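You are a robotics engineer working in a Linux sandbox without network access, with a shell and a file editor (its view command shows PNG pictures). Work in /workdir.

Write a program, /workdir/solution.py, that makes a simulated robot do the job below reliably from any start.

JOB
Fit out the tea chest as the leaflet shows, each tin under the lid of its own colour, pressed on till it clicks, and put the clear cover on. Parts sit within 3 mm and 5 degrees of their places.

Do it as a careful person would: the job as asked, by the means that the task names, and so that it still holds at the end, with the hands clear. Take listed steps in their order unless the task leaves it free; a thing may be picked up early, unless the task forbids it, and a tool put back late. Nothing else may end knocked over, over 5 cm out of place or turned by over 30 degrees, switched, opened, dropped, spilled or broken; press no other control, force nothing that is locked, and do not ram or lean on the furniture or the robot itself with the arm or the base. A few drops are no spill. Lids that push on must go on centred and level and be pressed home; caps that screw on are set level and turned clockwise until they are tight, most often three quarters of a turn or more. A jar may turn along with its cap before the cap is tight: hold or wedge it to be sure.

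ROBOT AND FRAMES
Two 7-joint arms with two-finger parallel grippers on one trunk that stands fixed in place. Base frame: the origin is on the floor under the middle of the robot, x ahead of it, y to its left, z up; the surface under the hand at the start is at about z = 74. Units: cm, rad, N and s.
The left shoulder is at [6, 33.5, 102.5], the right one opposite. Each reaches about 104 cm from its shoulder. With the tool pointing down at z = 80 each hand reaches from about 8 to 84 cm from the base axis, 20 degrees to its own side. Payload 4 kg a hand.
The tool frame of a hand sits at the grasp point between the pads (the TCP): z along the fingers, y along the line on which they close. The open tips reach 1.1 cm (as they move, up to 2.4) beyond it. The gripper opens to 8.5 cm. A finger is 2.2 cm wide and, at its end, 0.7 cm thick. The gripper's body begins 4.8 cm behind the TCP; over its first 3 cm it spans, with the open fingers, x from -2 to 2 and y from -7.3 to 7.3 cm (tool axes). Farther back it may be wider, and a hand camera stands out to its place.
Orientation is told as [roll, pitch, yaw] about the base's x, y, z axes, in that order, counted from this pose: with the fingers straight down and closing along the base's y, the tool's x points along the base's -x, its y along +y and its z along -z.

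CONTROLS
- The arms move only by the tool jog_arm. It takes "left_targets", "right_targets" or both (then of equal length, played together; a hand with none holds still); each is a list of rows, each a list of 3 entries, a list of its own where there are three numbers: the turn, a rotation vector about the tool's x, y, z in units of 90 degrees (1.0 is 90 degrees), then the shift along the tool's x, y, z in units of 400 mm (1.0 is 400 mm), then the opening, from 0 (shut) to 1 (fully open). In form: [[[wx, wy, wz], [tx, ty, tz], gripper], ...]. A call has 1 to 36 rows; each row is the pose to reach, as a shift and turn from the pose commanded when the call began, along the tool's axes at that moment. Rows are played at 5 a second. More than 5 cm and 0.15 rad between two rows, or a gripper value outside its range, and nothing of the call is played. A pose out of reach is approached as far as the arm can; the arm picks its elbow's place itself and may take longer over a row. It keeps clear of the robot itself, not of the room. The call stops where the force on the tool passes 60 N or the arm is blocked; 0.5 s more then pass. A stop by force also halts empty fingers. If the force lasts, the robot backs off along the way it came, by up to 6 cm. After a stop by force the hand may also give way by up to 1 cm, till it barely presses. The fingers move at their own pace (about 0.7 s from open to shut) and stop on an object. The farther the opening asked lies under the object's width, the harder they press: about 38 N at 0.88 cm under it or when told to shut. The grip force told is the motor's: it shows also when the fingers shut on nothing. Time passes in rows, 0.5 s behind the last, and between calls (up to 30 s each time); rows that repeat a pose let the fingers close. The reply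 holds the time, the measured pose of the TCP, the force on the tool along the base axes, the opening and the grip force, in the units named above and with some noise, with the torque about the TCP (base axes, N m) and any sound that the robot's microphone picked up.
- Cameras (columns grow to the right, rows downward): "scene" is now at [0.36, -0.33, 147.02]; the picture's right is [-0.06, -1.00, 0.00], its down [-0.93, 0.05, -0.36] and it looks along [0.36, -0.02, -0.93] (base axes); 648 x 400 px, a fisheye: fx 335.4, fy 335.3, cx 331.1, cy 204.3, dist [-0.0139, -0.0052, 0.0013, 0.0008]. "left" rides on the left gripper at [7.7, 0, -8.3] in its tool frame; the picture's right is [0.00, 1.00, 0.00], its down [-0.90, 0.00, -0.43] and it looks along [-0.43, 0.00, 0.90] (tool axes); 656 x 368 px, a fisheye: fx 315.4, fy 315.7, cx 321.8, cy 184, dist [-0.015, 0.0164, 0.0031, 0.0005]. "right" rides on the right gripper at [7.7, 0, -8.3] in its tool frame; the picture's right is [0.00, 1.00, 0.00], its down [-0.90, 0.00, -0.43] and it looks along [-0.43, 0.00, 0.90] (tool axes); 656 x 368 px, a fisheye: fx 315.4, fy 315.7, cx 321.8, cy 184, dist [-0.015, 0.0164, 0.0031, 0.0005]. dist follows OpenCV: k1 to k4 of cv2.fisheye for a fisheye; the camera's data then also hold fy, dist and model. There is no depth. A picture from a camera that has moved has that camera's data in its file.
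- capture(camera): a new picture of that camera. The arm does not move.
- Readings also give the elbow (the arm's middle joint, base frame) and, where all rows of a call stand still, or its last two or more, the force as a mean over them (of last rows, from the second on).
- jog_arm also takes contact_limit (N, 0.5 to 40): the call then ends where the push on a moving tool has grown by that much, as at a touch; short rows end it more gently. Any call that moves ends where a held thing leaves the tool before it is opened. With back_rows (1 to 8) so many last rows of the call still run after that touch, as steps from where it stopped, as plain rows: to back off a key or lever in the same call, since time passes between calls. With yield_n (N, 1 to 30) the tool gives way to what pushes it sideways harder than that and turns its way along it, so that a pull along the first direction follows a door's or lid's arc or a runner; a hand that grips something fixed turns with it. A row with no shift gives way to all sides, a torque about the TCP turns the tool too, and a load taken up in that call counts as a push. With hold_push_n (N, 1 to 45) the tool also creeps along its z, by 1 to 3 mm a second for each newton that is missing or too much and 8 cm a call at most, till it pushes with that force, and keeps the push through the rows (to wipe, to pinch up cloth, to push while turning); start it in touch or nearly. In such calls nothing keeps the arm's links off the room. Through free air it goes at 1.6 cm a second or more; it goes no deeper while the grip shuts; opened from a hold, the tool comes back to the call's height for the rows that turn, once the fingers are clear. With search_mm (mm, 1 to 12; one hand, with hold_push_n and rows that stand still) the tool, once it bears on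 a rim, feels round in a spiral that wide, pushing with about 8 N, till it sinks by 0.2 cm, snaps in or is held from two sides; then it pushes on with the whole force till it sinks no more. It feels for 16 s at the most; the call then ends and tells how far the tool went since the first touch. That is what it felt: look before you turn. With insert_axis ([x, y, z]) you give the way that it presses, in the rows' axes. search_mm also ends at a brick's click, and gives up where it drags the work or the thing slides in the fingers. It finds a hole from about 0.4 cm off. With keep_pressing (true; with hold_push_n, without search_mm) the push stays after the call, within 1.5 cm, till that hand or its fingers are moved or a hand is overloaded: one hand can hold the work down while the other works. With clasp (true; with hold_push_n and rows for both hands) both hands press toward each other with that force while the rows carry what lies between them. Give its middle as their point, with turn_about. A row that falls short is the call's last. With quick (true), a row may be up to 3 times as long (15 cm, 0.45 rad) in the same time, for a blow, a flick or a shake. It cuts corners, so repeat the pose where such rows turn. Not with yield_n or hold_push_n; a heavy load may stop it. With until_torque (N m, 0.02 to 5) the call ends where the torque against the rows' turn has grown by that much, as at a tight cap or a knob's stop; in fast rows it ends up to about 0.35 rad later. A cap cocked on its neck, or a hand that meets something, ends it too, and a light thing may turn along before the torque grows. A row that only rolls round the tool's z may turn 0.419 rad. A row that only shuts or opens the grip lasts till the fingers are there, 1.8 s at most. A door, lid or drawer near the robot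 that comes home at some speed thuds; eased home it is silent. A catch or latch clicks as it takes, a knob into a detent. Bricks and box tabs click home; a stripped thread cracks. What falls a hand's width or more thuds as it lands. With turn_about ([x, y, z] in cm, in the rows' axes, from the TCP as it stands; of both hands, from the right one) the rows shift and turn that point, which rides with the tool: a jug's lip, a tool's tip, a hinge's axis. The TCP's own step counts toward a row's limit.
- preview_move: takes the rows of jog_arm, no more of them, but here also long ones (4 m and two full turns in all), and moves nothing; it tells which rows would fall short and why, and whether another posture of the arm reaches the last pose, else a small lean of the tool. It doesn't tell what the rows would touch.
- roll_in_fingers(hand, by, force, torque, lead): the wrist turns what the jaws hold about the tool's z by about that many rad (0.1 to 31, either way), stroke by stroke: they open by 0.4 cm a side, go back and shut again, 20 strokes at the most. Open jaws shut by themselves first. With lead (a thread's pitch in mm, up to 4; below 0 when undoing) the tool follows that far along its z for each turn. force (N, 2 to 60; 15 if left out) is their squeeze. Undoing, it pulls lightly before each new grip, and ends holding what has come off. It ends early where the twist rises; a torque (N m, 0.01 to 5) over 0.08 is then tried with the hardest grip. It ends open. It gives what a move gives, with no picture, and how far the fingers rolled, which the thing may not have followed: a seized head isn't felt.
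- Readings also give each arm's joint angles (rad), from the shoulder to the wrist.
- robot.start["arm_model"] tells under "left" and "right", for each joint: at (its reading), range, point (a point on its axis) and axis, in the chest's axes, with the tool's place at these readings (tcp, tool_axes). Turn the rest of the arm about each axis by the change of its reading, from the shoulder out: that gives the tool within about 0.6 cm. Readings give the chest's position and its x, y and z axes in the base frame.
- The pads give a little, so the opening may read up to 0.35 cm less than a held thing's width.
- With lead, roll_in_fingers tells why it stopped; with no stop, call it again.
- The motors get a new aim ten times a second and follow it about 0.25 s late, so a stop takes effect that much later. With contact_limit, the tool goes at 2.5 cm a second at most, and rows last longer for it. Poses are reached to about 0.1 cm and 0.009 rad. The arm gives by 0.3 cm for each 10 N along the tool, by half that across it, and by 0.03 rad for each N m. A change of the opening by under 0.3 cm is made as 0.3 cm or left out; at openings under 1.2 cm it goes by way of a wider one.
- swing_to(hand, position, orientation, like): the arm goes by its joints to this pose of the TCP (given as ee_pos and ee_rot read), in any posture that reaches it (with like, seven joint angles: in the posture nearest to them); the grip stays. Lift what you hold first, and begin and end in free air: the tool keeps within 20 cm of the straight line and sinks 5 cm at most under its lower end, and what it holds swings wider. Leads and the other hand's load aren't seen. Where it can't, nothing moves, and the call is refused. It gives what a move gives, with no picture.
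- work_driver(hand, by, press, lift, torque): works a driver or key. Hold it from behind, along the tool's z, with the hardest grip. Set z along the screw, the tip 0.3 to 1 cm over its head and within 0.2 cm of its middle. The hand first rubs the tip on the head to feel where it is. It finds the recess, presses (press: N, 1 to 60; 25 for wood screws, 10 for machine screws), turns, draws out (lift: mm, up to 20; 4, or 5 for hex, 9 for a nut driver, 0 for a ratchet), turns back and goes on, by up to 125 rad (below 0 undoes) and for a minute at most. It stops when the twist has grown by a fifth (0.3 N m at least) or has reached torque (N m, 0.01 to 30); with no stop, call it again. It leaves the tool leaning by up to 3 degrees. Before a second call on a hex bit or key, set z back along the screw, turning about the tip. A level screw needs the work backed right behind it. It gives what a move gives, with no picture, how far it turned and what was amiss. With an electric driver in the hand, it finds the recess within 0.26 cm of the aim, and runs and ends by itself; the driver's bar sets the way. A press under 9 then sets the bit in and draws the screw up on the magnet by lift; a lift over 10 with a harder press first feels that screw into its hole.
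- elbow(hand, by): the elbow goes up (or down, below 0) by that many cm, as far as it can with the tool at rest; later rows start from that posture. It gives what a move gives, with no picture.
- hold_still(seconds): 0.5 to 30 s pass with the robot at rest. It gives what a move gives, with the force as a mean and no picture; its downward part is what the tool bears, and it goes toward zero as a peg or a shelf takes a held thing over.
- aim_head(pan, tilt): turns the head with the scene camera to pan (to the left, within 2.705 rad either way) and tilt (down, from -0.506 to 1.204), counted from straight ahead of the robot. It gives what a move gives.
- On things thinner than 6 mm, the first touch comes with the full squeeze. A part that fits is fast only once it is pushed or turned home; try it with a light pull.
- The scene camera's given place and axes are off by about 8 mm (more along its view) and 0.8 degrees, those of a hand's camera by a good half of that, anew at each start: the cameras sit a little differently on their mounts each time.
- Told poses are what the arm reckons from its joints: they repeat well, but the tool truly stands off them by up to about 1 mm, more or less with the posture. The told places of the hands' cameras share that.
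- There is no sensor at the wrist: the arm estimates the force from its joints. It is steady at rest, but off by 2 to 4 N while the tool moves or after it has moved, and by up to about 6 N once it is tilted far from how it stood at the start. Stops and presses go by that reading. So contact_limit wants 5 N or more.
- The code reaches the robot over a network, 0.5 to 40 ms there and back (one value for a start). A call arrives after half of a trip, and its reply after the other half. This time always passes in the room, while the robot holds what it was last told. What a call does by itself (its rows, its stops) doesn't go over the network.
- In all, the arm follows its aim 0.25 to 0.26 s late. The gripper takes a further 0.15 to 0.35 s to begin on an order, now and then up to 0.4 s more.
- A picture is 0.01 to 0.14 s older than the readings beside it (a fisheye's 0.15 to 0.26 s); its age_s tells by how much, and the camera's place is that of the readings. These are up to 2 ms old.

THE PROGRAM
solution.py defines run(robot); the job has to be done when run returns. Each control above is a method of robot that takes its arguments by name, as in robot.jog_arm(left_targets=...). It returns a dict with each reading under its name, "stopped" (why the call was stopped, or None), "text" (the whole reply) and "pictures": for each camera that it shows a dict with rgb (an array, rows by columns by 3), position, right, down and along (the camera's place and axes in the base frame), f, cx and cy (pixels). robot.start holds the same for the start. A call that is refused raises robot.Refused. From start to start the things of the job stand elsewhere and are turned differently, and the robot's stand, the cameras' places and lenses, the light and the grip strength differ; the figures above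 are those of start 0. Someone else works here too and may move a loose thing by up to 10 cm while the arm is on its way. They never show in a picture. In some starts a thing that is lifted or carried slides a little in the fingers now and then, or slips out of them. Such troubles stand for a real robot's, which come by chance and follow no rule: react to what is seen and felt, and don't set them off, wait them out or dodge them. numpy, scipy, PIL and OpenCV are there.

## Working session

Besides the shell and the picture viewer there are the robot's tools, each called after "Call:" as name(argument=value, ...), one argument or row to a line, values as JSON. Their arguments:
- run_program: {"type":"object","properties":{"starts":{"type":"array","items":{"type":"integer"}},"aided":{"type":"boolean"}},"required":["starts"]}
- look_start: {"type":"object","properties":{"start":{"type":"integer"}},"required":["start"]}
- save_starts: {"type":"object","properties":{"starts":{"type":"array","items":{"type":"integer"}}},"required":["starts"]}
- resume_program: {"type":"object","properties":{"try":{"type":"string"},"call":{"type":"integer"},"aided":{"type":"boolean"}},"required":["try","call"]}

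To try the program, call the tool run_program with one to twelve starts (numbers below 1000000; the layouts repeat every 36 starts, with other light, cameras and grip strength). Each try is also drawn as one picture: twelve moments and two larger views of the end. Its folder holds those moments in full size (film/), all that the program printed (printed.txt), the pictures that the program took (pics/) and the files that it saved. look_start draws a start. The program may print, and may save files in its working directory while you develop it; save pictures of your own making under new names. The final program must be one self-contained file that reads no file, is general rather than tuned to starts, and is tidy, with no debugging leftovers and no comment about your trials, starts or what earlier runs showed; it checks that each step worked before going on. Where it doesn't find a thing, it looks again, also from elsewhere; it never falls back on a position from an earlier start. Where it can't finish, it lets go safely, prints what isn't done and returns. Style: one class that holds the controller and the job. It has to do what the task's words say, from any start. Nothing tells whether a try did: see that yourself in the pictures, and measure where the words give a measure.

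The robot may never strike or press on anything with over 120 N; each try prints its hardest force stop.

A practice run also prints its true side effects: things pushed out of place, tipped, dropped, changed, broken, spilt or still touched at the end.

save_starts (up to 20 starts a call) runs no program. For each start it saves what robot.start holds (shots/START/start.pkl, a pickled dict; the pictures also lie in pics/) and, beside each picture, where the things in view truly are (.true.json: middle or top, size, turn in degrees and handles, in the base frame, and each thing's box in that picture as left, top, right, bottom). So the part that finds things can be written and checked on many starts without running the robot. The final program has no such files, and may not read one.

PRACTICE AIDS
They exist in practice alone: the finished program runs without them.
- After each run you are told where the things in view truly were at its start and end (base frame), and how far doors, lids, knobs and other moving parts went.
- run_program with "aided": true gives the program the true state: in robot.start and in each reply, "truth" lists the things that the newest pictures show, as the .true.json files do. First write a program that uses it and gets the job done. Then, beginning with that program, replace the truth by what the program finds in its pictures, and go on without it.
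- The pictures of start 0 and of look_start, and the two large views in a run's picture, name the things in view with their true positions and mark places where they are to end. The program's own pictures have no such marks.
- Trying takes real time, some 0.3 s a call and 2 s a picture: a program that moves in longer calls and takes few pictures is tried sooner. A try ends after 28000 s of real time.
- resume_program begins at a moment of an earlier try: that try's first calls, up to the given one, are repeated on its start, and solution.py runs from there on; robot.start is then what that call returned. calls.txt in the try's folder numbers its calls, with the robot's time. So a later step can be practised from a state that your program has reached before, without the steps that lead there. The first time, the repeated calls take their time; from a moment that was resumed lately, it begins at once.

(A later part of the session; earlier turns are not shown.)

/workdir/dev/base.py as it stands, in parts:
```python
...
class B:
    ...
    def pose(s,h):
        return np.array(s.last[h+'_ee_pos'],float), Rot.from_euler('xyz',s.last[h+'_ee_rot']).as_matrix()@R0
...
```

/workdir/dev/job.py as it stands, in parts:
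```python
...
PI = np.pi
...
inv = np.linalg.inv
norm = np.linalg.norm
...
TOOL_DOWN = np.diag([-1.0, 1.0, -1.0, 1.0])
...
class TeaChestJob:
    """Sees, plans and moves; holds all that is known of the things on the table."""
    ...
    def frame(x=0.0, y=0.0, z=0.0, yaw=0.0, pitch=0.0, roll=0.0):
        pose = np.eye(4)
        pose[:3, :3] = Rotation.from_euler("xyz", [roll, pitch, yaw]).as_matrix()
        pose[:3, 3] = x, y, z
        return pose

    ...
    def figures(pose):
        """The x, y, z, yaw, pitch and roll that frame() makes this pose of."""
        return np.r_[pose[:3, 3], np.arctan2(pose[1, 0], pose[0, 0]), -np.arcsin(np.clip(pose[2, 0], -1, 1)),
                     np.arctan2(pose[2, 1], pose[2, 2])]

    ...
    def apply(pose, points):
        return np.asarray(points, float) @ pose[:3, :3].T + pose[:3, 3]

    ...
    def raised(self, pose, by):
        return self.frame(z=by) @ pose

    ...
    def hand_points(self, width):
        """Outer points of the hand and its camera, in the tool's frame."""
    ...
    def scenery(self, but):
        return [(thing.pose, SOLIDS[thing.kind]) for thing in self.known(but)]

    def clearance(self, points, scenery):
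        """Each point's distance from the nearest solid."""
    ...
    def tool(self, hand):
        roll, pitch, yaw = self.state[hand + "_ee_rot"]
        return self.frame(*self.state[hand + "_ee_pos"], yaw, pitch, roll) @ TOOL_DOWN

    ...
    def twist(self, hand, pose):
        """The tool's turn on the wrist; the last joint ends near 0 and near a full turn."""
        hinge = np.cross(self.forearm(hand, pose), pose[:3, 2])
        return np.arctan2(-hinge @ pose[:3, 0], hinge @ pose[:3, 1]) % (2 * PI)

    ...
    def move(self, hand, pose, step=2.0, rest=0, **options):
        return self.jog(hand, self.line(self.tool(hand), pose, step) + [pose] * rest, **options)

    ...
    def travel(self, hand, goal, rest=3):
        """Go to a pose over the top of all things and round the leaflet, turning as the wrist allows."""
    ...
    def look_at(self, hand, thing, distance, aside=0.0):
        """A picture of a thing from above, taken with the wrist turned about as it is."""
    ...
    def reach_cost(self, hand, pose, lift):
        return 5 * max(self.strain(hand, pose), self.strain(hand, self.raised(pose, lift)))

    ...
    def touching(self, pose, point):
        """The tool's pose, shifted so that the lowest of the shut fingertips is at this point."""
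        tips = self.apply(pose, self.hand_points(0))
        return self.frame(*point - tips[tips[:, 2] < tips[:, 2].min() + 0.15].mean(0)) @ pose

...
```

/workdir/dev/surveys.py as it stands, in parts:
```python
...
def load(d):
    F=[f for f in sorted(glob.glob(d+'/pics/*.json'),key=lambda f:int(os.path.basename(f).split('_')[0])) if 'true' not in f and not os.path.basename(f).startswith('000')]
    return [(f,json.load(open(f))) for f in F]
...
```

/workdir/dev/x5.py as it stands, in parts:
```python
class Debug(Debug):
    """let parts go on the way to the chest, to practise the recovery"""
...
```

```bash
cd /workdir; cat dev/off.py; cat dev/show.py; cat dev/endcheck.py; sed -n 690,800p dev/job.py
```

```text
import sys,pickle,json,glob,time; sys.path.insert(0,'/workdir/dev')
import numpy as np, cv2
from types import SimpleNamespace as NS
import job; from job import *
np.set_printoptions(precision=2,suppress=True,linewidth=170)
def start(i): return TeaChestJob(NS(start=pickle.load(open(f'/workdir/shots/{i}/start.pkl','rb'))))
def draw(J,view,kind,pose,im=None,s=2,col=None):
    if im is None: im=cv2.resize((255*(view.rgb[:,:,::-1]/255.)**0.75).astype(np.uint8),None,fx=s,fy=s,interpolation=cv2.INTER_CUBIC)
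    if kind is None: return im
    e=J.outline(NS(kind=kind,stage="ready") if isinstance(kind,str) else kind,J.apply(inv(pose),view.pose[:3,3]))
    for u,k in zip(J.project(view,J.apply(pose,e[:,:3])),e[:,9]):
        cv2.circle(im,tuple(int(round(x*16)) for x in (u+0.5)*s-0.5),12,col or [(255,0,255),(255,255,0),(0,255,255),(0,255,0),(0,0,255)][int(k)],-1,cv2.LINE_AA,4)
    return im
import os
def logs(run):
    """snapshots of a run; looks get .view and .J"""
    d=f'/workdir/runs/{run}'; L=[pickle.loads(b) for b in pickle.load(open(d+'/log.pkl','rb'))]
    files=[f for f in sorted(glob.glob(d+'/pics/*.png'),key=lambda f:int(os.path.basename(f).split('_')[0])) if not os.path.basename(f).startswith('000')]
    looks=[l for l in L if l['tag']=='look']
    for l,f in zip(looks[::-1],files[::-1]): l['file']=f
    return L
def revive(l,cls=None):
    J=TeaChestJob.__new__(cls or TeaChestJob); J.__dict__.update(pickle.loads(pickle.dumps(l['job']))); J.state=l['state']; J.truth=l['truth']
    if 'file' not in l: return J
    return J,J.view_of(l['camera'],dict(l['lens'],rgb=cv2.imread(l['file'])[:,:,::-1]))
def at(run,n): return revive([l for l in logs(run) if l['tag']=='look' and l['n']==n][0])

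def truth_of(J,th,pose):
    n={"chest":"tea chest","scoop":"tea scoop","cover":"clear chest cover","tin":f"{th.colour} tea tin","lid":f"{th.colour} tin lid","long":"long divider","short":"short divider"}.get(th.kind)
    c=[t for t in J.truth or [] if t['name']==n]
    if not c: return None
    mid=J.apply(pose,(0,0,max(s[6] for s in SOLIDS[th.kind])/2)); t=min(c,key=lambda t:norm(mid-t['centre']))
    return (mid-t['centre'])@pose[:3,:3], t
_revive=revive
def revive(l,cls=None):
    r=_revive(l,cls); J=r[0] if isinstance(r,tuple) else r
    J.__dict__.setdefault('searches',0)
    for p in J.parts+[J.chest,J.rack,J.leaflet]:
        p.__dict__.setdefault('doubt',None); p.__dict__.setdefault('fast',False); p.__dict__.setdefault('missed',[])
        if not hasattr(p,'stage'): p.stage='done' if p.done else 'ready'; p.racked=p.kind in HALF_LENGTH and p.grasp is None
    return r

_revive2=revive
def revive(l,cls=None):
    r=_revive2(l,cls); J=r[0] if isinstance(r,tuple) else r
    if not hasattr(J,'table'): J.table=J.apply(J.leaflet.pose,TABLE_FROM_LEAFLET) if J.leaflet.pose is not None else np.array([60,0,74.])
    return r
# show.py run:call ... -> /tmp/a.png (2 columns)
from off import *
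ims=[]
for a in sys.argv[1:]:
    run,n=a.split(':'); l=[l for l in logs(run) if l['tag']=='look' and l['n']==int(n)][0]
    im=cv2.imread(l['file']); im=(255*(im/255.)**0.75).astype(np.uint8); im=cv2.copyMakeBorder(im,0,400-im.shape[0],0,656-im.shape[1],0) if im.shape[0]<400 else cv2.copyMakeBorder(im,0,0,0,656-im.shape[1],0)
    cv2.putText(im,a,(5,15),0,0.5,(0,255,255)); ims.append(im)
if len(ims)%2: ims.append(0*ims[0])
cv2.imwrite('/tmp/a.png',np.vstack([np.hstack(ims[i:i+2]) for i in range(0,len(ims),2)]))
from off import *
P={'tea scoop':[(10.15,0)],'long divider':[(-1.85,0)],'short divider':[(x,0) for x in SLOTS],'clear chest cover':[(0,0)]}
for c,at in CELLS.items(): P[f'{c} tea tin']=P[f'{c} tin lid']=[at]
allv={}
for pat in sys.argv[1:]:
  for d in sorted(glob.glob(f'/workdir/runs/{pat}*')):
    L=[pickle.loads(b) for b in pickle.load(open(d+'/log.pkl','rb'))[-3:]]
    T=L[-1]['truth']; ch=[t for t in T if t['name']=='tea chest']
    if not ch: continue
    J=revive(dict(L[-1])); f=J.figures(J.chest.pose); pose=J.frame(*ch[0]['centre'][:2],0,f[3]); out=[]
    for t in T:
        if t['name'] in P:
            p=J.apply(inv(pose),t['centre'])[:2]; e=min((p-q for q in P[t['name']]),key=norm); allv.setdefault(t['name'].split()[-1],[]).append(e)
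            if norm(e)>0.22: out.append(f"{t['name']} {e}")
    if out: print(os.path.basename(d),out)
for k,v in allv.items():
    v=np.array(v); v=v[norm(v,axis=1)<1]; print(k,len(v),'mean',v.mean(0),'sd',v.std(0),'p95',np.percentile(norm(v,axis=1),95).round(2))
                np.array(r[:3]) + 0.08 * np.array(r[6:9]), [2 * np.array(r[:3]) - eye],
                [(np.eye(4), [(0, 0, *BASE_HALF, 0, 0, LEDGE)])])[0]]
            for x, divider in zip(SLOTS, self.dividers):
                if divider.stage == "done" and self.dividers[-1].stage != "done":
                    rows += [r for r in box(eye, x, 0.25, 5.8, FLOOR + 3.4, BRIGHTNESS, BRIGHTNESS)
                             if r[4] and abs(r[1]) > 0.7]
        elif kind in HALF_LENGTH and thing.stage == "astray":
            rows = self.board_edges(eye, HALF_LENGTH[kind])
        elif kind in HALF_LENGTH:
            half = HALF_LENGTH[kind]
            sides = box(eye, 0, half, 0.25, 3.4, BRIGHTNESS, BRIGHTNESS)
            ends = box(eye, 0, 0.99 * half, 0.25, 3.4, ANY, None) + box(eye, 0, half, 0.25, 0, None, HUE)
            rows = [r for r in sides if r[3] and abs(r[0]) > 0.7] + [r for r in ends if r[4]]
        elif kind == "tin":
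            rows = circle(eye, 0, 2.29, 5.17, DARKNESS, DARKNESS)
        elif kind == "lid":
            rows = circle(eye, 0, 2.75, 1.3, ANY, BRIGHTNESS) + circle(eye, 0, 2.75, 0, None, ANY)
        elif kind == "scoop":
            rows = box(eye, -1.4, 3.6, 0.58, 1.55, ANY, None) + box(eye, -1.4, 3.6, 0.58, 0.05, None, ANY)
            rows = [r for r in rows if r[0] < 1.8] + circle(eye, 3.55, 1.26, 2.2, DARKNESS, DARKNESS)
        else:
            rows = box(eye, 0, 2.97, 0.67, 5.95, REDNESS, None) + box(eye, 0, 2.97, 0.67, 4.55, None, REDNESS)
        return np.array(rows, float).reshape(-1, 10)

    def trace(self, view, edges, pose, camera, reach):
        """Where the picture shows each edge, up to `reach` pixels to the side of its model."""
        at = self.project(view, self.apply(pose, edges[:, :3]), camera)
        along = self.project(view, self.apply(pose, edges[:, :3] + 0.1 * edges[:, 3:6]), camera) - at
        outward = self.project(view, self.apply(pose, edges[:, :3] + 0.1 * edges[:, 6:9]), camera) - at
        along /= norm(along, axis=1, keepdims=True)
        across = along[:, ::-1] * (-1, 1)
        across *= np.sign((across * outward).sum(1, keepdims=True))
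        steps = np.arange(-reach - 2, reach + 2.1, 0.5)
        strip = (at[:, None, None] + steps[:, None, None] * across[:, None, None]
                 + np.arange(-1.5, 2)[:, None] * along[:, None, None])
        profile = self.sample(view.rgb, strip).mean(2)
        profile /= profile.mean((1, 2), keepdims=True) + 10
        slope = gaussian_filter1d(profile, 1.4, axis=1, order=1)
        shade = profile[:, :len(steps) // 3].mean(1, keepdims=True)
        shade /= norm(shade, axis=2, keepdims=True) + 1e-6
        signals = np.array([slope[..., 1] - slope[..., 0], -slope.mean(2), slope.mean(2),
                            norm(np.cross(slope, shade), axis=2), norm(slope, axis=2) / 1.5])
        rows = np.arange(len(edges))
        signal = signals[edges[:, 9].astype(int), rows]
        peak = (signal * (1 - 0.4 * (steps / reach) ** 2))[:, 4:-4].argmax(1) + 4
        around = peak[:, None] + (-1, 0, 1)
        peak = np.take_along_axis(around, np.take_along_axis(signal, around, 1).argmax(1)[:, None], 1)[:, 0]
        before, top, after = (signal[rows, peak + k] for k in (-1, 0, 1))
        offset = steps[peak] + 0.25 * (before - after) / np.minimum(before - 2 * top + after, -1e-9)
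        found = (top > 0.01) & (top >= before) & (top >= after)
        return at + across * np.where(found, offset, 0)[:, None], across, found

    def fit(self, views, thing, pose, slack, reaches, pivot=None, mount_slack=0.0):
        """Move the thing's model onto its edges in the views.

        `slack` is how far the pose may be off along and about the x, y, z of `pivot`, a frame on
        the thing (shifts, then yaw, pitch, roll). With `mount_slack` the camera's seat is fitted too.
        Gives the pose, the least share of confirmed edges in any view or direction, and the camera's shift.
        """
        pivot = np.eye(4) if pivot is None else pivot
        slack = np.r_[slack, mount_slack * np.array([1, 1, 1, 0.02, 0.02, 0.02])]
        free = np.flatnonzero(slack)
        x = np.zeros(len(free))
        others = [(t.pose, self.opaque(t)) for t in self.known(thing)]

        def unpack(values):
            change = np.zeros(12)
            change[free] = values * slack[free]
            return pose @ pivot @ self.frame(*change[:6]) @ inv(pivot), self.frame(*change[6:])

        def misses(values):
            moved, shift = unpack(values)
            return [((self.project(view, self.apply(moved, points), view.pose @ shift) - at) * across).sum(1)
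                    for view, points, at, across, _ in traces]

        sights = []
        for view in views:
            eye = view.pose[:3, 3]
            edges = self.outline(thing, self.apply(inv(pose), eye))
            points = self.apply(pose, edges[:, :3] + 0.05 * edges[:, 6:9] + 0.04 * UP)
            beside = self.apply(pose, edges[:, :3] + 0.25 * edges[:, 6:9] + 0.04 * UP)
            seen = self.inside(view, self.project(view, points), 6)
            seen &= ~self.hidden(eye, points, others + view.blinds + [(pose, self.opaque(thing))])
            seen &= ~self.hidden(eye, beside, others + view.blinds)
            crosswise = np.abs(edges[:, 3]) < 0.7
            if thing is self.chest and (seen & crosswise).sum() < 10:
                seen &= ~crosswise
            if seen.sum() >= 8:
                sights.append((view, edges[seen]))
        if len(sights) <= len(views) / 2:
            return pose, 0.0, np.eye(4)
        for reach in reaches:
            moved, shift = unpack(x)
            traces = []
            for view, edges in sights:
                at, across, found = self.trace(view, edges, moved, view.pose @ shift, reach)
                traces.append((view, edges[found, :3], at[found], across[found], found))
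            for _ in range(4):
                miss = np.concatenate(misses(x))
                slopes = np.column_stack([(np.concatenate(misses(x + 1e-3 * e)) - miss) / 1e-3
                                          for e in np.eye(len(x))])
                weight = 1 / (1 + (4 * miss / reach) ** 2)
                x -= np.linalg.solve(slopes.T @ (slopes * weight[:, None]) + np.eye(len(x)),
                                     slopes.T @ (weight * miss) + x)
        for miss, (*_, found) in zip(misses(x), traces):
            found[found] = np.abs(miss) < 0.6 * reaches[-1]
        confirmed = np.concatenate([found for *_, found in traces])
        lengthwise = np.abs(np.concatenate([edges[:, 3] for _, edges in sights])) > 0.7
        shares = [found.mean() for *_, found in traces]
        shares += [confirmed[group].mean() for group in (lengthwise, ~lengthwise) if group.sum() > 3]
        moved, shift = unpack(x)
```

```bash
cd /workdir/dev; cat > scoopstat.py <<'E'
from off import *
import re
for d in sorted(glob.glob('/workdir/runs/0*')):
    if not os.path.exists(d+'/log.pkl'): continue
    if len(sys.argv)>1 and os.path.basename(d)[:3]<sys.argv[1]: continue
    try: L=[pickle.loads(b) for b in pickle.load(open(d+'/log.pkl','rb'))]
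    except Exception as e: continue
    seq=[]
    for l in L:
        if l['tag']!='look' or not l['truth']: continue
        T=l['truth']; ch=[t for t in T if t['name']=='tea chest']; sc=[t for t in T if t['name']=='tea scoop']
        if not ch or not sc or l['job']['chest'].pose is None: continue
        J=TeaChestJob.__new__(TeaChestJob)
        f=J.figures(l['job']['chest'].pose); pose=J.frame(*ch[0]['centre'][:2],0,f[3])
        p=J.apply(inv(pose),sc[0]['centre'])
        if norm(p[:2]-(10.15,0))<2 and p[2]<76.3:
            s=(round(p[0]-10.15,2),round(p[1],2),round((sc[0]['yaw']-np.degrees(f[3])+180)%360-180,1))
            if not seq or abs(s[0]-seq[-1][0])>0.06 or abs(s[1]-seq[-1][1])>0.06 or abs(s[2]-seq[-1][2])>0.8: seq.append(s)
    if seq:
        txt=open(d+'/log.txt').read()
        print(os.path.basename(d),'n%d'%len(re.findall(r'nudge>move 8',txt)),' > '.join('%+.2f %+.2f %+.0f'%s for s in seq))
E
python3 scoopstat.py 015; grep -n "def hand_points" -A22 job.py; grep -n "def tip" -A6 job.py; grep -n "def release" -A14 job.py; grep -n "def homes" -A12 job.py
```

```text
017_start0 n0 +0.15 -0.01 -0
017_start11 n0 -0.05 +0.01 -0 > -0.05 -0.05 -1 > -0.05 +0.07 -1
017_start3 n0 -0.01 -0.03 -0
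017_start6 n0 -0.03 -0.05 +0
017_start7 n0 +0.02 -0.15 -0 > +0.02 -0.08 +0
017_start8 n0 -0.05 +0.02 +0
018_start1 n0 +0.07 +0.01 +0
018_start3 n0 -0.01 -0.02 -0 > -0.01 +0.08 +0
019_start1 n0 -0.08 -0.13 +1
019_start2 n0 -0.04 -0.22 +0
019_start5 n0 -0.05 +0.88 -0
020_start2 n0 -0.04 -0.20 -1
022_start5 n1 -0.05 +0.88 -0 > -0.15 -0.00 +1
023_start36 n0 +0.03 -0.12 +1
023_start39 n0 +0.09 -0.02 -0
023_start42 n0 -0.14 -0.14 +0
023_start43 n0 +0.02 -0.11 +0
023_start45 n0 -0.03 -0.21 +0
023_start46 n0 +0.06 -0.08 +0
023_start47 n0 +0.05 -0.09 -0
024_start12 n0 -0.01 -0.07 +0
024_start13 n0 +0.02 -0.10 +0 > +0.02 -0.04 +1
024_start14 n1 -0.05 -0.19 +0
024_start37 n0 -0.11 -0.25 -0 > -0.08 -0.14 -0
024_start38 n0 -0.05 -0.02 +0
024_start40 n0 -0.05 -0.11 -0
024_start44 n0 +0.05 +0.12 +0
025_start15 n0 +0.05 -0.07 +0 > +0.05 +0.03 +1
025_start16 n0 +0.16 -0.05 -0
025_start17 n0 +0.06 -0.10 +0
025_start18 n6 -0.25 +0.10 -2 > -0.15 +0.02 -2 > -0.25 -0.01 -2 > -0.25 +0.05 -1 > -0.15 +0.06 -2 > -0.25 +0.06 -2 > -0.15 +0.10 -2
025_start19 n0 +0.05 -0.17 +0
025_start20 n0 +0.07 -0.14 +1
025_start21 n0 +0.04 -0.01 -0
025_start22 n0 +0.15 -0.11 -0
025_start23 n1 +0.05 +0.10 +0
029_start48 n0 +0.08 -0.18 -0
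029_start49 n0 -0.09 +0.01 +0
029_start50 n0 +0.05 -0.12 -0
029_start51 n0 +0.05 -0.08 +0 > +0.15 -0.04 +0
029_start52 n0 +0.05 -0.03 +0
029_start53 n0 +0.06 -0.12 +0
029_start54 n0 +0.05 -0.08 +0
029_start55 n0 -0.05 -0.09 -1
029_start56 n0 -0.04 -0.03 +1
029_start57 n0 +0.04 +0.00 -0
030_start72 n0 +0.05 +0.02 -0
030_start74 n0 -0.05 -0.13 -0
030_start75 n0 +0.10 -0.15 -0 > +0.10 -0.05 +0
030_start76 n0 -0.05 +0.05 +0
030_start77 n0 -0.15 -0.07 +0
034_start123 n0 -0.05 -0.16 +0 > -0.05 -0.05 +1
034_start126 n0 +0.05 +0.01 +0
034_start158 n0 +0.05 -0.13 -0
034_start159 n0 +0.05 -0.05 +0 > +0.05 +0.02 +1
034_start58 n0 +0.05 -0.10 +0
034_start59 n0 -0.05 +0.01 +0
034_start73 n0 +0.17 +0.01 -0
034_start78 n0 -0.03 -0.07 -1
034_start79 n0 +0.02 -0.11 +0
034_start80 n0 +0.05 -0.06 +0
035_start81 n0 -0.04 -0.11 +0
035_start82 n0 +0.06 -0.07 +0
035_start83 n0 -0.05 -0.18 +0
035_start84 n0 -0.10 -0.13 +1 > -0.10 -0.05 +1
035_start85 n0 +0.02 -0.09 +0
035_start86 n0 +0.05 -0.12 -0
035_start88 n0 +0.06 -0.09 -1
035_start89 n0 +0.06 -0.24 -1
036_start86 n0 +0.05 -0.12 -0
037_start108 n0 +0.03 -0.05 -0
037_start110 n0 -0.05 -0.13 -0
037_start90 n0 +0.05 -0.09 +0
037_start91 n0 -0.06 -0.07 -0
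037_start92 n0 +0.07 -0.16 +0
037_start93 n1 +0.06 -0.13 -0 > +0.01 +0.06 +1
037_start94 n0 +0.05 -0.05 +0
037_start95 n0 +0.05 -0.09 +0
039_start111 n0 -0.01 -0.02 -0
039_start112 n0 -0.05 -0.11 -0
039_start113 n0 -0.05 -0.12 -0
039_start114 n0 -0.03 -0.07 -1
039_start115 n0 -0.08 -0.18 -0
039_start116 n0 +0.05 -0.21 -0
039_start117 n0 -0.04 -0.07 -1
039_start118 n0 +0.07 -0.16 +0
041_start27 n0 +0.01 -0.18 -0
041_start33 n0 -0.05 -0.18 -0 > -0.05 -0.08 +0
041_start62 n0 +0.02 -0.03 +0
041_start63 n0 +0.13 -0.05 -0
041_start64 n0 +0.15 -0.14 -1
041_start67 n6 -0.24 -0.14 -2 > -0.14 -0.03 -4 > -0.04 -0.14 -5 > -0.25 +0.05 -9 > -0.24 -0.13 -9
041_start70 n0 +0.07 -0.21 +0
041_start71 n1 +0.15 -0.06 -2
182:    def hand_points(self, width):
183-        """Outer points of the hand and its camera, in the tool's frame."""
184-        tip, half = self.tip(width), width / 2
185-        fingers = [(x, s * (half + y), tip - back) for x in np.linspace(-1.1, 1.1, 5) for s in (-1, 1)
186-                   for back, thick in ((0, 0.7), (0.6, 0.9), (1.2, 1.3), (2.1, 1.7), (3, 2.2))
187-                   for y in (0, thick)]
188-        rows = [(0, 2, half + 3.3, tip - 4.2), (0, 2, 7.3, -4.8), (0, 2, 7.3, -7.8),
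189-                *((0, 4.5, 4.5, z) for z in (-9, -12.5, -16, -20)),
190-                *((8.25, 2.25, 5, z) for z in (-6, -9, -12))]
191-        body = [(x + i * a, j * b, z) for x, a, b, z in rows for i in (-1, 0, 1) for j in (-1, 0, 1)
192-                if j or z < -4.5]
193-        return np.array(fingers + body)
194-
195-    @staticmethod
196-    def skin(solids, spacing):
197-        """Points spread over the faces of solids: place, outward normal, area, number of the solid."""
198-        def steps(half):
199-            count = int(np.ceil(2 * half / spacing))
200-            return ((np.arange(count) + 0.5) * 2 / count - 1) * half, 2 * half / count
201-
202-        rows = []
203-        for number, (x, y, a, b, radius, low, high) in enumerate(solids):
204-            middle, size = np.array([x, y, (low + high) / 2]), (a + radius, b + radius, (high - low) / 2)
170:    def tip(width):
171-        """How far the fingertips reach beyond the TCP at this opening."""
172-        return np.sqrt(5.71 ** 2 - (width / 2 - 0.55) ** 2) - 3.26
173-
174-    def hand_solids(self, width):
175-        """The fingers and their links, in the tool's frame."""
176-        tip, half = self.tip(width), width / 2
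1270:    def release(self, hand, pose):
1271-        """Let go of the part at this pose, and draw the fingers up and away."""
1272-        part, self.held[hand] = self.held[hand], None
1273-        part.pose = pose
1274-        self.set_opening(hand, part.grasp.width + (0.4 if part.kind == "scoop" else 1.0))
1275-        self.move(hand, self.within_reach(hand, self.raised(self.tool(hand), 3.5)), step=1.2)
1276-
1277-    def unhandiness(self, points, hands):
1278-        """How far each point is out of easy reach of the nearest of these hands, or near the table's edge."""
1279-        reach = np.min([norm(points[..., :2] - SHOULDER[:2] * (1, SIDE[hand]), axis=-1) for hand in hands], 0)
1280-        brink = np.maximum(0, np.abs(points - self.table)[..., :2] - TABLE_HALF + 12).sum(-1)
1281-        return 0.4 * np.maximum(0, np.abs(reach - 50) - 14) + brink
1282-
1283-    def free_place(self, hand, part, attitude, tried):
1284-        """A pose on the bare table, away from those tried, where the hand can set the part down in this attitude."""
1153:    def homes(self, part):
1154-        """The poses that a part may have in the chest, in the chest's frame."""
1155-        if part.kind == "scoop":
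1156-            return [part.home @ self.frame(5, pitch=SCOOP_TILT) @ self.frame(-5)]
1157-        turns = {"short": (0, PI), "cover": (0, PI), "long": (0,)}.get(part.kind, PI / 4 + np.arange(4) * PI / 2)
1158-        return [part.home @ self.frame(yaw=turn) for turn in turns]
1159-
1160-    def reach_cost(self, hand, pose, lift):
1161-        return 5 * max(self.strain(hand, pose), self.strain(hand, self.raised(pose, lift)))
1162-
1163-    def plan(self, part):
1164-        """The best hand and grasp for taking the part from where it is to where it belongs."""
1165-        turns = CIRCLE if part.kind in ROUND else [0]
```

```bash
cd /workdir/dev; cat mk.py; cat ed.py; sed -n 136,170p job.py; sed -n 215,365p job.py; sed -n 800,830p job.py
```

```text
#!/usr/bin/env python3
# mk.py clean | dbg [only=a,b] [resume=RUN:CALL]
import sys,pickle,base64
src=open('/workdir/dev/job.py').read()
if sys.argv[1]!='clean':
    hook=open('/workdir/dev/hook.py').read()
    for a in sys.argv[2:]:
        k,v=a.split('=')
        if k=='only': hook=hook.replace('ONLY = None',f'ONLY = {v.split(",")!r}')
        if k=='resume':
            run,n=v.split(':')
            L=[b for b in pickle.load(open(f'/workdir/runs/{run}/log.pkl','rb')) if (d:=pickle.loads(b))['tag'] and d['n']==int(n)]
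            hook=hook.replace('RESUME = None',f'RESUME = {base64.b64encode(L[0]).decode()!r}')
        if k=='extra': hook+=open(v).read()
    src+=hook
open('/workdir/solution.py','w').write(src)
compile(src,'solution.py','exec'); print('ok',len(src.split('\n')))
s=open('/workdir/dev/job.py').read()
def rep(a,b,n=1):
    global s
    assert s.count(a)==n,(a,s.count(a)); s=s.replace(a,b)
def between(a,b,new):
    global s
    assert s.count(a)==1,(a,s.count(a))
    i=s.index(a); j=s.index(b,i); s=s[:i]+new+s[j:]
def save():
    compile(s,'job.py','exec'); open('/workdir/dev/job.py','w').write(s)
    def thing(self, kind, colour=None, home=()):
        """A part's stage is ready (it stands upright), astray (it may lie anyhow), placed or done."""
        name = f"{kind} divider" if kind in HALF_LENGTH else f"{colour} {kind}" if colour else kind
        return SimpleNamespace(kind=kind, colour=colour, name=name, home=self.frame(*home), pose=None,
                               stage="ready", racked=kind in HALF_LENGTH, hand=None, grasp=None,
                               grip=None, fast=False, doubt=None, jams=0, missed=[])

    # ---------------------------------------------------------------- geometry

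    @staticmethod
    def frame(x=0.0, y=0.0, z=0.0, yaw=0.0, pitch=0.0, roll=0.0):
        pose = np.eye(4)
        pose[:3, :3] = Rotation.from_euler("xyz", [roll, pitch, yaw]).as_matrix()
        pose[:3, 3] = x, y, z
        return pose

    @staticmethod
    def figures(pose):
        """The x, y, z, yaw, pitch and roll that frame() makes this pose of."""
        return np.r_[pose[:3, 3], np.arctan2(pose[1, 0], pose[0, 0]), -np.arcsin(np.clip(pose[2, 0], -1, 1)),
                     np.arctan2(pose[2, 1], pose[2, 2])]

    @staticmethod
    def apply(pose, points):
        return np.asarray(points, float) @ pose[:3, :3].T + pose[:3, 3]

    def turned(self, pose, point, *angles):
        """The pose, turned about a point of its own by this yaw, pitch and roll."""
        return pose @ self.frame(*point, *angles) @ self.frame(*-np.asarray(point, float))

    def raised(self, pose, by):
        return self.frame(z=by) @ pose

    @staticmethod
    def tip(width):
        return np.array(rows)

    @staticmethod
    def opaque(thing):
        """The solids of a thing that show in a picture; of the cover that is only the handle."""
        return SOLIDS[thing.kind][:1] if thing.kind == "cover" else SOLIDS[thing.kind]

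    def middle(self, thing):
        """The middle of what shows of a thing, in its own frame."""
        return np.array([0, 0, (self.opaque(thing)[0][5] + self.opaque(thing)[-1][6]) / 2])

    def known(self, but):
        """All other things whose place is known."""
        things = self.chest, self.rack, self.leaflet, *self.parts
        return [thing for thing in things if thing.pose is not None and thing is not but]

    def scenery(self, but):
        return [(thing.pose, SOLIDS[thing.kind]) for thing in self.known(but)]

    def clearance(self, points, scenery):
        """Each point's distance from the nearest solid."""
        least = np.full(points.shape[:-1], 99.0)
        for pose, solids in scenery:
            p = self.apply(inv(pose), points)
            for x, y, a, b, radius, low, high in solids:
                d = np.abs(p[..., :2] - (x, y)) - (a, b)
                side = norm(np.maximum(d, 0), axis=-1) + np.minimum(d.max(-1), 0) - radius
                over = np.maximum(p[..., 2] - high, low - p[..., 2])
                outside = np.hypot(np.maximum(side, 0), np.maximum(over, 0))
                least = np.minimum(least, outside + np.minimum(np.maximum(side, over), 0))
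        return least

    def sight(self, eye, points, scenery):
        """What share of the way from the eye to each point is free of solids."""
        free = np.ones(len(points))
        for pose, solids in scenery:
            back = inv(pose)
            origin = self.apply(back, eye)
            ray = self.apply(back, points) - origin
            ray[np.abs(ray) < 1e-9] = 1e-9
            for x, y, a, b, radius, low, high in solids:
                near = (np.array([x - a - radius, y - b - radius, low]) - origin) / ray
                far = (np.array([x + a + radius, y + b + radius, high]) - origin) / ray
                enter = np.maximum(np.minimum(near, far).max(1), 0)
                leave = np.minimum(np.maximum(near, far).min(1), 1)
                if radius:
                    offset, flat = origin[:2] - (x, y), (ray[:, :2] ** 2).sum(1)
                    middle = -(ray[:, :2] @ offset) / flat
                    half = np.sqrt(np.maximum(middle ** 2 - (offset @ offset - radius ** 2) / flat, 0))
                    enter, leave = np.maximum(enter, middle - half), np.minimum(leave, middle + half)
                free = np.minimum(free, np.where((leave - enter) * norm(ray, axis=1) > 0.03, enter, 1))
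        return free

    def hidden(self, eye, points, scenery):
        return self.sight(eye, points, scenery) < 1

    # ---------------------------------------------------------------- pictures

    def look(self, camera):
        """A new picture with what is needed to measure in it."""
        return self.view_of(camera, self.robot.capture(camera=camera)["pictures"][camera])

    def view_of(self, camera, picture):
        """A picture with its camera's pose, and with the solids (blinds) behind which it shows nothing."""
        view = SimpleNamespace(camera=camera, lens=picture, rgb=picture["rgb"].astype(np.float32),
                               shares=None, blinds=[])
        if camera == "scene":
            view.pose = np.eye(4)
            view.pose[:3] = np.column_stack([picture[k] for k in ("right", "down", "along", "position")])
        else:
            view.tool = self.tool(camera)
            view.pose = view.tool @ self.mount[camera]
            view.blinds = [(view.tool, self.hand_solids(self.state[camera + "_width"]))]
        return view

    def past_load(self, view):
        """The view, with what its hand holds counted among the things that hide others."""
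        part = self.held[view.camera]
        view.blinds += [(view.tool @ part.grip, self.opaque(part))] if part else []
        return view

    @staticmethod
    def project(view, points, pose=None):
        pose = view.pose if pose is None else pose
        q = (points - pose[:3, 3]) @ pose[:3, :3]
        radius = np.hypot(q[..., 0], q[..., 1]) + 1e-9
        angle = np.arctan2(radius, q[..., 2])
        lens = view.lens
        scale = angle * np.polyval([*lens["dist"][::-1], 1], angle ** 2) / radius
        return np.stack([lens["cx"] + lens["f"] * scale * q[..., 0],
                         lens["cy"] + lens["fy"] * scale * q[..., 1]], -1)

    @staticmethod
    def inside(view, pixels, margin):
        height, width = view.rgb.shape[:2]
        offset = np.abs(pixels - (width / 2, height / 2))
        return ((offset < (width / 2 - margin, height / 2 - margin)).all(-1)
                & (norm(offset, axis=-1) < 0.5 * width))

    @staticmethod
    def sample(image, pixels):
        flat = pixels.reshape(len(pixels), -1, 2).astype(np.float32)
        values = cv2.remap(image, flat[..., 0], flat[..., 1], cv2.INTER_CUBIC,
                           borderMode=cv2.BORDER_REPLICATE)
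        return values.reshape(pixels.shape[:-1] + image.shape[2:])

    def colour_shares(self, view):
        """For each colour a picture of how well the pixels match it, balanced on the table."""
        if view.shares is None:
            log = np.log(cv2.GaussianBlur(view.rgb, (0, 0), 0.7) + 6)
            red, blue, light = log[..., 0] - log[..., 1], log[..., 2] - log[..., 1], log.mean(2)
            tones, spots = np.dstack([red, blue, light]), np.insert(self.spots(2.0), 2, TABLE, axis=1)
            pixels = self.project(view, spots)
            bare = self.inside(view, pixels, 4)
            bare &= ~self.hidden(view.pose[:3, 3], spots, view.blinds + self.scenery(None))
            table = np.median(self.sample(tones, pixels[bare]) if bare.any() else tones.reshape(-1, 3), 0)
            for radius in (0.1, 0.07):
                on = (np.hypot(red - table[0], 1.3 * (blue - table[1])) < radius) & (light > table[2] - 0.7)
                table = np.median(tones[on], 0) if on.any() else table
            red, blue, light = (tones - table).transpose(2, 0, 1)
            likeness = {}
            for name, r, b, darkest, brightest in COLOURS:
                spread = 0.06 + 0.15 * np.hypot(r, b)
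                miss = ((red - r) ** 2 + (blue - b) ** 2) / spread ** 2
                miss += ((light - np.clip(light, darkest, brightest)) / 0.15) ** 2
                likeness[name] = np.maximum(likeness.get(name, 0), np.exp(-miss / 2))
            total = sum(likeness.values()) + 1e-3
            view.shares = {name: (v / total).astype(np.float32) for name, v in likeness.items()}
        return view.shares

    # ---------------------------------------------------------------- finding things by colour

    def marks(self, thing):
        """Groups of points on and round a thing, each with the colours to be seen there.

        The x axis of a round thing is taken to point at the camera.
        """
        def grid(xs, ys, zs):
            return np.array([(x, y, z) for x in xs for y in ys for z in zs], float)

        def ring(radius, z, span=PI, x=0.0, n=12):
            a = (np.arange(n) + 0.5) / n * 2 * span - span
            return np.column_stack([x + radius * np.cos(a), radius * np.sin(a), np.full(n, z)])

        def border(a, b, z, n=5):
            steps = np.linspace(-0.85, 0.85, n)
            return np.r_[grid(a * steps, (-b, b), [z]), grid((-a, a), b * steps, [z])]

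        paint = self.paints(thing)[0]
        if thing.kind == "tin":
            return [(np.r_[ring(1.9, 5.1), ring(0.8, 5.1, n=3)], ["tea"]),
        moved, shift = unpack(x)
        return moved, min(shares), shift

    def fit_level(self, views, thing, pose, reaches=(9, 6, 4, 2.5, 2), rise=0.0):
        """Fit a thing that stands level, at a height that is known within `rise`."""
        slack = (1, 1, rise, 0 if thing.kind in ROUND else 0.1, 0, 0)
        pose = self.fit(views, thing, pose, slack, reaches[:-2])[0]
        return self.fit(views, thing, pose, slack, reaches[-2:])[:2]

    # ---------------------------------------------------------------- moving

    def tool(self, hand):
        roll, pitch, yaw = self.state[hand + "_ee_rot"]
        return self.frame(*self.state[hand + "_ee_pos"], yaw, pitch, roll) @ TOOL_DOWN

    @staticmethod
    def stance(pose):
        """A tool's x, y, z, its yaw, and its swing from straight down about the base's x and y."""
        turn = Rotation.from_matrix((pose @ TOOL_DOWN)[:3, :3])
        yaw = 2 * np.arctan2(*turn.as_quat()[2:])
        return np.r_[pose[:3, 3], yaw, (turn * Rotation.from_rotvec(-yaw * UP)).as_rotvec()[:2]]

    def posed(self, stance):
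        pose = self.frame(*stance[:4]) @ TOOL_DOWN
        pose[:3, :3] = Rotation.from_rotvec([*stance[4:], 0]).as_matrix() @ pose[:3, :3]
        return pose

    def yaw(self, pose):
        return self.stance(pose)[3]

    @staticmethod
```

```bash
cd /workdir/dev; python3 show.py 041_start67:391 041_start67:393 041_start67:400 041_start67:402
```

```text
(no output)
```

View /tmp/a.png

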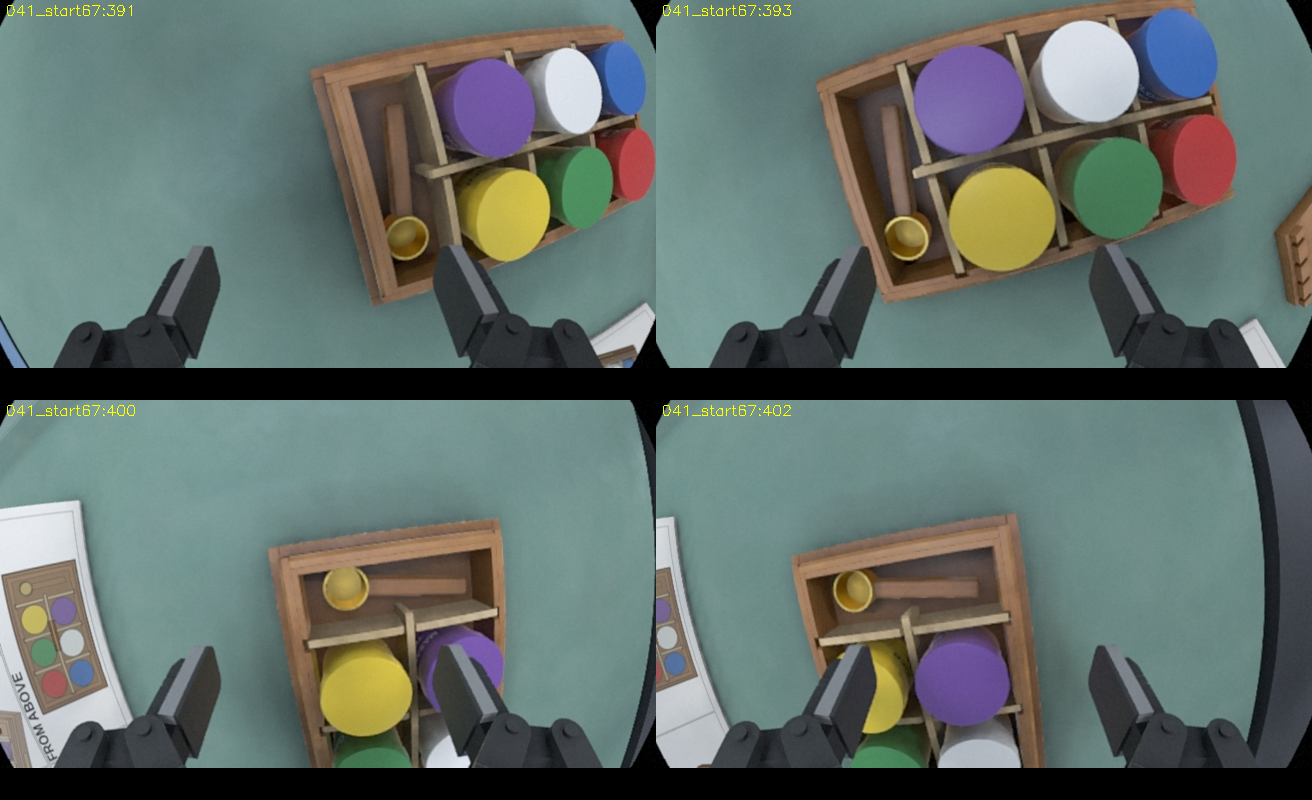

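```bash
cd /workdir/dev; sed -n 830,985p job.py; grep -n "def look_at" -A32 job.py
```

```text
    @staticmethod
    def to_wrist(hand, pose):
        """From the shoulder to the wrist, with the tool at this pose."""
        return pose[..., :3, 3] - WRIST_LENGTH * pose[..., :3, 2] - SHOULDER * (1, SIDE[hand], 1)

    @staticmethod
    def bearing(hand, point):
        """The direction in which a point lies from the shoulder."""
        return np.arctan2(point[1] - SHOULDER[1] * SIDE[hand], point[0] - SHOULDER[0])

    def forearm(self, hand, pose):
        """The direction of the forearm, with the tool at this pose and the elbow up."""
        arm = self.to_wrist(hand, pose)
        length = norm(arm)
        fold = np.arccos(np.clip((length ** 2 + FOREARM ** 2 - UPPER_ARM ** 2) / (2 * length * FOREARM), -1, 1))
        rise = np.arcsin(arm[2] / length) - fold
        return np.r_[np.cos(rise) * arm[:2] / norm(arm[:2]), np.sin(rise)]

    def twist(self, hand, pose):
        """The tool's turn on the wrist; the last joint ends near 0 and near a full turn."""
        hinge = np.cross(self.forearm(hand, pose), pose[:3, 2])
        return np.arctan2(-hinge @ pose[:3, 0], hinge @ pose[:3, 1]) % (2 * PI)

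    @staticmethod
    def nearest(height):
        """How near over the shoulder the wrist may come, before the arm folds up or the upper arm stands upright."""
        below_elbow = np.clip(UPPER_ARM * np.sin(STEEPEST) - height, 0, FOREARM)
        return max(np.sqrt(max(REACH_MIN ** 2 - height ** 2, 0)),
                   UPPER_ARM * np.cos(STEEPEST) + np.sqrt(FOREARM ** 2 - below_elbow ** 2))

    def strain(self, hand, pose):
        """0 for a pose that is easy to reach, and about 1 for each cm that it is out of reach."""
        arm = self.to_wrist(hand, pose)
        forearm = self.forearm(hand, pose)
        bend = np.arccos(forearm @ pose[:3, 2])
        level = np.cross(UP, forearm) / norm(forearm[:2])
        folded = np.cross(forearm, pose[:3, 2]) @ level + abs(pose[:3, 2] @ level)
        return (max(0, norm(arm) - REACH_MAX) + max(0, self.nearest(arm[2]) - norm(arm[:2]))
                + 10 * (max(0, bend - 1.95) + max(0, 0.25 - min(bend, folded)))
                + 10 * max(0, abs(self.twist(hand, pose) - PI) - (PI - 0.4)))

    def jog(self, hand, poses, **options):
        """Play these poses; gives whether the hand got to the last one unhindered."""
        poses = list(poses)
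        while poses:
            back, rows = inv(self.tool(hand)), []
            while poses and len(rows) < 36:
                step = back @ poses[0]
                turn = Rotation.from_matrix(step[:3, :3]).as_rotvec()
                if rows and norm(turn) > 2.9:
                    break
                rows.append([(turn / (PI / 2)).tolist(), (step[:3, 3] / 40).tolist(),
                             float(np.clip(self.opening[hand] / 8.5, 0, 1))])
                aim = poses.pop(0)
            self.state = self.robot.jog_arm(**{hand + "_targets": rows}, **options)
            self.clicked |= bool(re.search("^heard.*(snap|click)", self.state["text"], re.MULTILINE))
            miss = inv(aim) @ self.tool(hand)
            if self.state["stopped"] or norm(miss[:3, 3]) > 1.0 or np.trace(miss[:3, :3]) < 2.997:
                return False
        return True

    def line(self, start, end, step, turn=0.0):
        """Poses at most `step` apart on the straight way between two, with a yaw of about `turn`."""
        a, b = self.stance(start), self.stance(end)
        b[3] += 2 * PI * np.round((a[3] + turn - b[3]) / (2 * PI))
        count = int(np.ceil(max(norm((b - a)[:3]) / step, (abs((b - a)[3]) + norm((b - a)[4:])) / 0.14, 1)))
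        return [self.posed(a + (b - a) * k / count) for k in range(1, count + 1)]

    def move(self, hand, pose, step=2.0, rest=0, **options):
        return self.jog(hand, self.line(self.tool(hand), pose, step) + [pose] * rest, **options)

    def bulk(self, hand):
        """Outer points of the hand and of what it holds, in the tool's frame."""
        points, part = self.hand_points(self.opening[hand]), self.held[hand]
        if part:
            points = np.r_[points, self.apply(part.grip, self.skin(SOLIDS[part.kind], 1.5)[:, :3])]
        return points

    def leaflet_room(self, points):
        """How far the nearest of the points is from the leaflet or from the wall behind it."""
        wall = 17 - self.apply(inv(self.leaflet.pose), points)[..., 1]
        return np.minimum(self.clearance(points, [(self.leaflet.pose, SOLIDS["leaflet"])]), wall).min(-1)

    def off_leaflet(self, pose, points):
        """The pose, drawn back as far as it takes to keep these points of the tool off the leaflet."""
        while self.leaflet.pose is not None and self.leaflet_room(self.apply(pose, points)) < 2.2:
            pose = self.frame(x=-1) @ pose
        return pose

    def within_reach(self, hand, pose):
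        """The pose, shifted level to or from the shoulder as far as the arm's reach asks."""
        arm = self.to_wrist(hand, pose)
        flat = norm(arm[:2])
        least, most = self.nearest(arm[2]), np.sqrt(max((REACH_MAX + 0.8) ** 2 - arm[2] ** 2, 1))
        return self.frame(*(arm[:2] / flat * (np.clip(flat, least, most) - flat))) @ pose

    def travel(self, hand, goal, rest=3):
        """Go to a pose over the top of all things and round the leaflet, turning as the wrist allows."""
        def aloft(pose):
            lift = max(0, CLEAR - self.apply(pose, bulk)[:, 2].min())
            return self.within_reach(hand, self.raised(pose, lift))

        bulk, start = self.bulk(hand), self.tool(hand)
        up, over = aloft(start), aloft(goal)
        arms = [self.to_wrist(hand, p) for p in (up, over)]
        wanted = (self.twist(hand, over) - PI + SIDE[hand] * self.state[hand + "_joint angles"][6]
                  + np.arctan2(arms[1][1], arms[1][0]) - np.arctan2(arms[0][1], arms[0][0]))
        way = self.line(up, over, 3.5, wanted)
        if len(way) > 1:
            way = [self.off_leaflet(aloft(pose), bulk) for pose in [up, *way]]
        poses = []
        for pose in [up, *way, over, goal]:
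            last = poses[-1] if poses else start
            if np.abs(pose - last).max() > 1e-3:
                poses += self.line(last, pose, 2.0 if pose is up or pose is goal else 3.6)
        return self.jog(hand, poses + [goal] * rest)

    def set_opening(self, hand, width):
        self.opening[hand] = width
        self.jog(hand, [self.tool(hand)] * 2)

    def contorted(self, hand):
        """Whether the shoulder or the wrist has turned over, so that its joints will soon be at their ends."""
        joints = self.state[hand + "_joint angles"]
        return joints[1] < 0 or abs(joints[4]) > 1.7

    def park(self, hand):
        """Take a hand to its own side, out of the other's way and the head's view, with the elbow up."""
        goal = self.frame(41, 51 * SIDE[hand], 97, PI) @ TOOL_DOWN
        arrived = norm(self.tool(hand)[:3, 3] - goal[:3, 3]) < 1 or self.travel(hand, goal)
        if not arrived or self.contorted(hand):
            self.move(hand, self.within_reach(hand, self.raised(self.tool(hand), 6)))
            self.state = self.robot.swing_to(hand=hand, position=goal[:3, 3].tolist(),
                                             orientation=[0, 0, PI], like=ELBOW_UP)

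    def take_over(self, hand):
        """Make a hand ready to work, with the other one out of its way."""
        self.park("left" if hand == "right" else "right")
        if self.contorted(hand):
            self.park(hand)

    def viewpoint(self, hand, target, yaw, distance, pitch=0.3):
        """A pose in reach from which the hand's camera looks at the target."""
        mount, bulk = self.mount[hand], self.bulk(hand)
        options = []
        for more in (0, 0.15, -0.15, -0.3, 0.3, -0.45):
            for roll in (0, 0.15, -0.15, 0.3, -0.3):
                pose = self.frame(yaw=yaw, pitch=pitch + more, roll=roll) @ TOOL_DOWN
                pose[:3, 3] = target - pose[:3, :3] @ (mount[:3, 3] + distance * mount[:3, 2])
                cramped = max(0, 2.5 - self.leaflet_room(self.apply(pose, bulk)))
                options.append((0.3 * (self.strain(hand, pose) + cramped) + abs(more) + 1.5 * abs(roll), pose))
        return self.off_leaflet(self.within_reach(hand, min(options, key=lambda o: o[0])[1]), bulk)

    def look_at(self, hand, thing, distance, aside=0.0):
        """A picture of a thing from above, taken with the wrist turned about as it is."""
        self.opening[hand] = self.opening[hand] if self.held[hand] else 8.5
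983:    def look_at(self, hand, thing, distance, aside=0.0):
984-        """A picture of a thing from above, taken with the wrist turned about as it is."""
985-        self.opening[hand] = self.opening[hand] if self.held[hand] else 8.5
986-        yaw = self.yaw(self.tool(hand))
987-        top = self.apply(thing.pose, min(max(solid[6] for solid in SOLIDS[thing.kind]), 6) * UP)
988-        target = self.apply(self.frame(*top, yaw), (0, aside, 0))
989-        self.travel(hand, self.viewpoint(hand, target, yaw, distance))
990-        return self.past_load(self.look(hand))
991-
992-    def survey(self, hand, point, distance, aside=0):
993-        """Pictures of a place from four sides; with `aside` it lies off the pictures' middle."""
994-        self.take_over(hand)
995-        self.opening[hand] = 8.5
996-        bearing = self.bearing(hand, point)
997-        views = []
998-        for twist in (0.8, 2.35, 3.9, 5.45)[::1 if self.twist(hand, self.tool(hand)) < PI else -1]:
999-            target = self.apply(self.frame(*point, bearing + twist), (0, aside * np.sin(2 * twist), 0))
1000-            self.travel(hand, self.viewpoint(hand, target, bearing + twist, distance, 0))
1001-            views.append(self.look(hand))
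1002-        return views
1003-
1004-    # ---------------------------------------------------------------- taking stock
1005-
1006-    def head_views(self, blinds=()):
1007-        """Pictures of the whole table, with the hands out of the way and the head turned anew for each."""
1008-        for hand in SIDE:
1009-            self.park(hand)
1010-        for pan, tilt in ((0, 1.0), (0.3, 0.9), (-0.3, 0.9), (0, 1.2)):
1011-            self.robot.aim_head(pan=pan, tilt=tilt)
1012-            self.state = self.robot.hold_still(seconds=0.5)
1013-            view = self.look("scene")
1014-            view.blinds += blinds
1015-            yield view
```

```bash
cd /workdir/dev; cat > x6.py <<'E'


def _true_scoop(J):
    J.look_at("right", J.scoop, 21)
    T = J.robot.truth; ch = [t for t in T if t['name'] == 'tea chest'][0]; sc = [t for t in T if t['name'] == 'tea scoop'][0]
    f = J.figures(J.chest.pose); pose = J.frame(*ch['centre'][:2], 0, f[3]); p = J.apply(inv(pose), sc['centre'])
    print("TRUE %+.2f %+.2f %+.1f  z %.1f chest %s" % (p[0] - 10.15, p[1], (sc['yaw'] - np.degrees(f[3]) + 180) % 360 - 180, p[2], ch['centre']))
    J.scoop.pose = J.frame(sc['centre'][0] + 0.05, sc['centre'][1], 74.75, np.radians(sc['yaw'] + 90.5))

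def _drag(J, at, force, goal, lean=0.15):
    hand, scoop = "right", J.scoop
    grip = (at, 0, 1.6)
    dips = [J.touching(J.chest.pose @ scoop.home @ J.frame(roll=-lean) @ J.frame(yaw=turn) @ TOOL_DOWN, J.apply(scoop.pose, grip) + J.apply(J.chest.pose, (0.4 * -bool(lean), 0, 0)) - J.chest.pose[:3, 3]) for turn in (0, PI)]
    dip = min(dips, key=lambda p: J.reach_cost(hand, p, 4) + 0.15 * abs(J.twist(hand, p) - PI))
    push = J.frame(*J.apply(J.chest.pose @ scoop.home @ goal, grip) - J.apply(scoop.pose, grip))
    print("DRAG", at, force, push[:3, 3], "room", J.clearance(J.apply(dip, J.hand_points(0)), J.scenery(scoop)).min().round(2), J.clearance(J.apply(push @ dip, J.hand_points(0)), J.scenery(scoop)).min().round(2), "dip", dip[:3, 3], dip[:3, 2])
    J.opening[hand] = 0
    J.travel(hand, J.raised(dip, 3))
    J.move(hand, J.raised(dip, 0.4), step=1.0, rest=1)
    J.move(hand, J.raised(dip, -0.5), step=0.1, contact_limit=force)
    J.move(hand, push @ J.tool(hand), step=0.15, rest=1)
    J.move(hand, J.raised(J.tool(hand), 4), step=1.0)
    _true_scoop(J)

def _run(self):
    _true_scoop(self)
    _drag(self, -3.8, 5, np.eye(4))
    _drag(self, -3.8, 5, self.frame(0.6))
    _drag(self, -3.8, 5, self.frame(-0.4, 0.5))
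    _drag(self, -3.8, 8, np.eye(4))
    _drag(self, -1.6, 5, self.frame(0, 0.4))
    _drag(self, -1.6, 5, np.eye(4))
Debug.run = _run
E
cd ..; python3 dev/mk.py dbg resume=041_start67:393 extra=/workdir/dev/x6.py
```

```text
ok 2041
```

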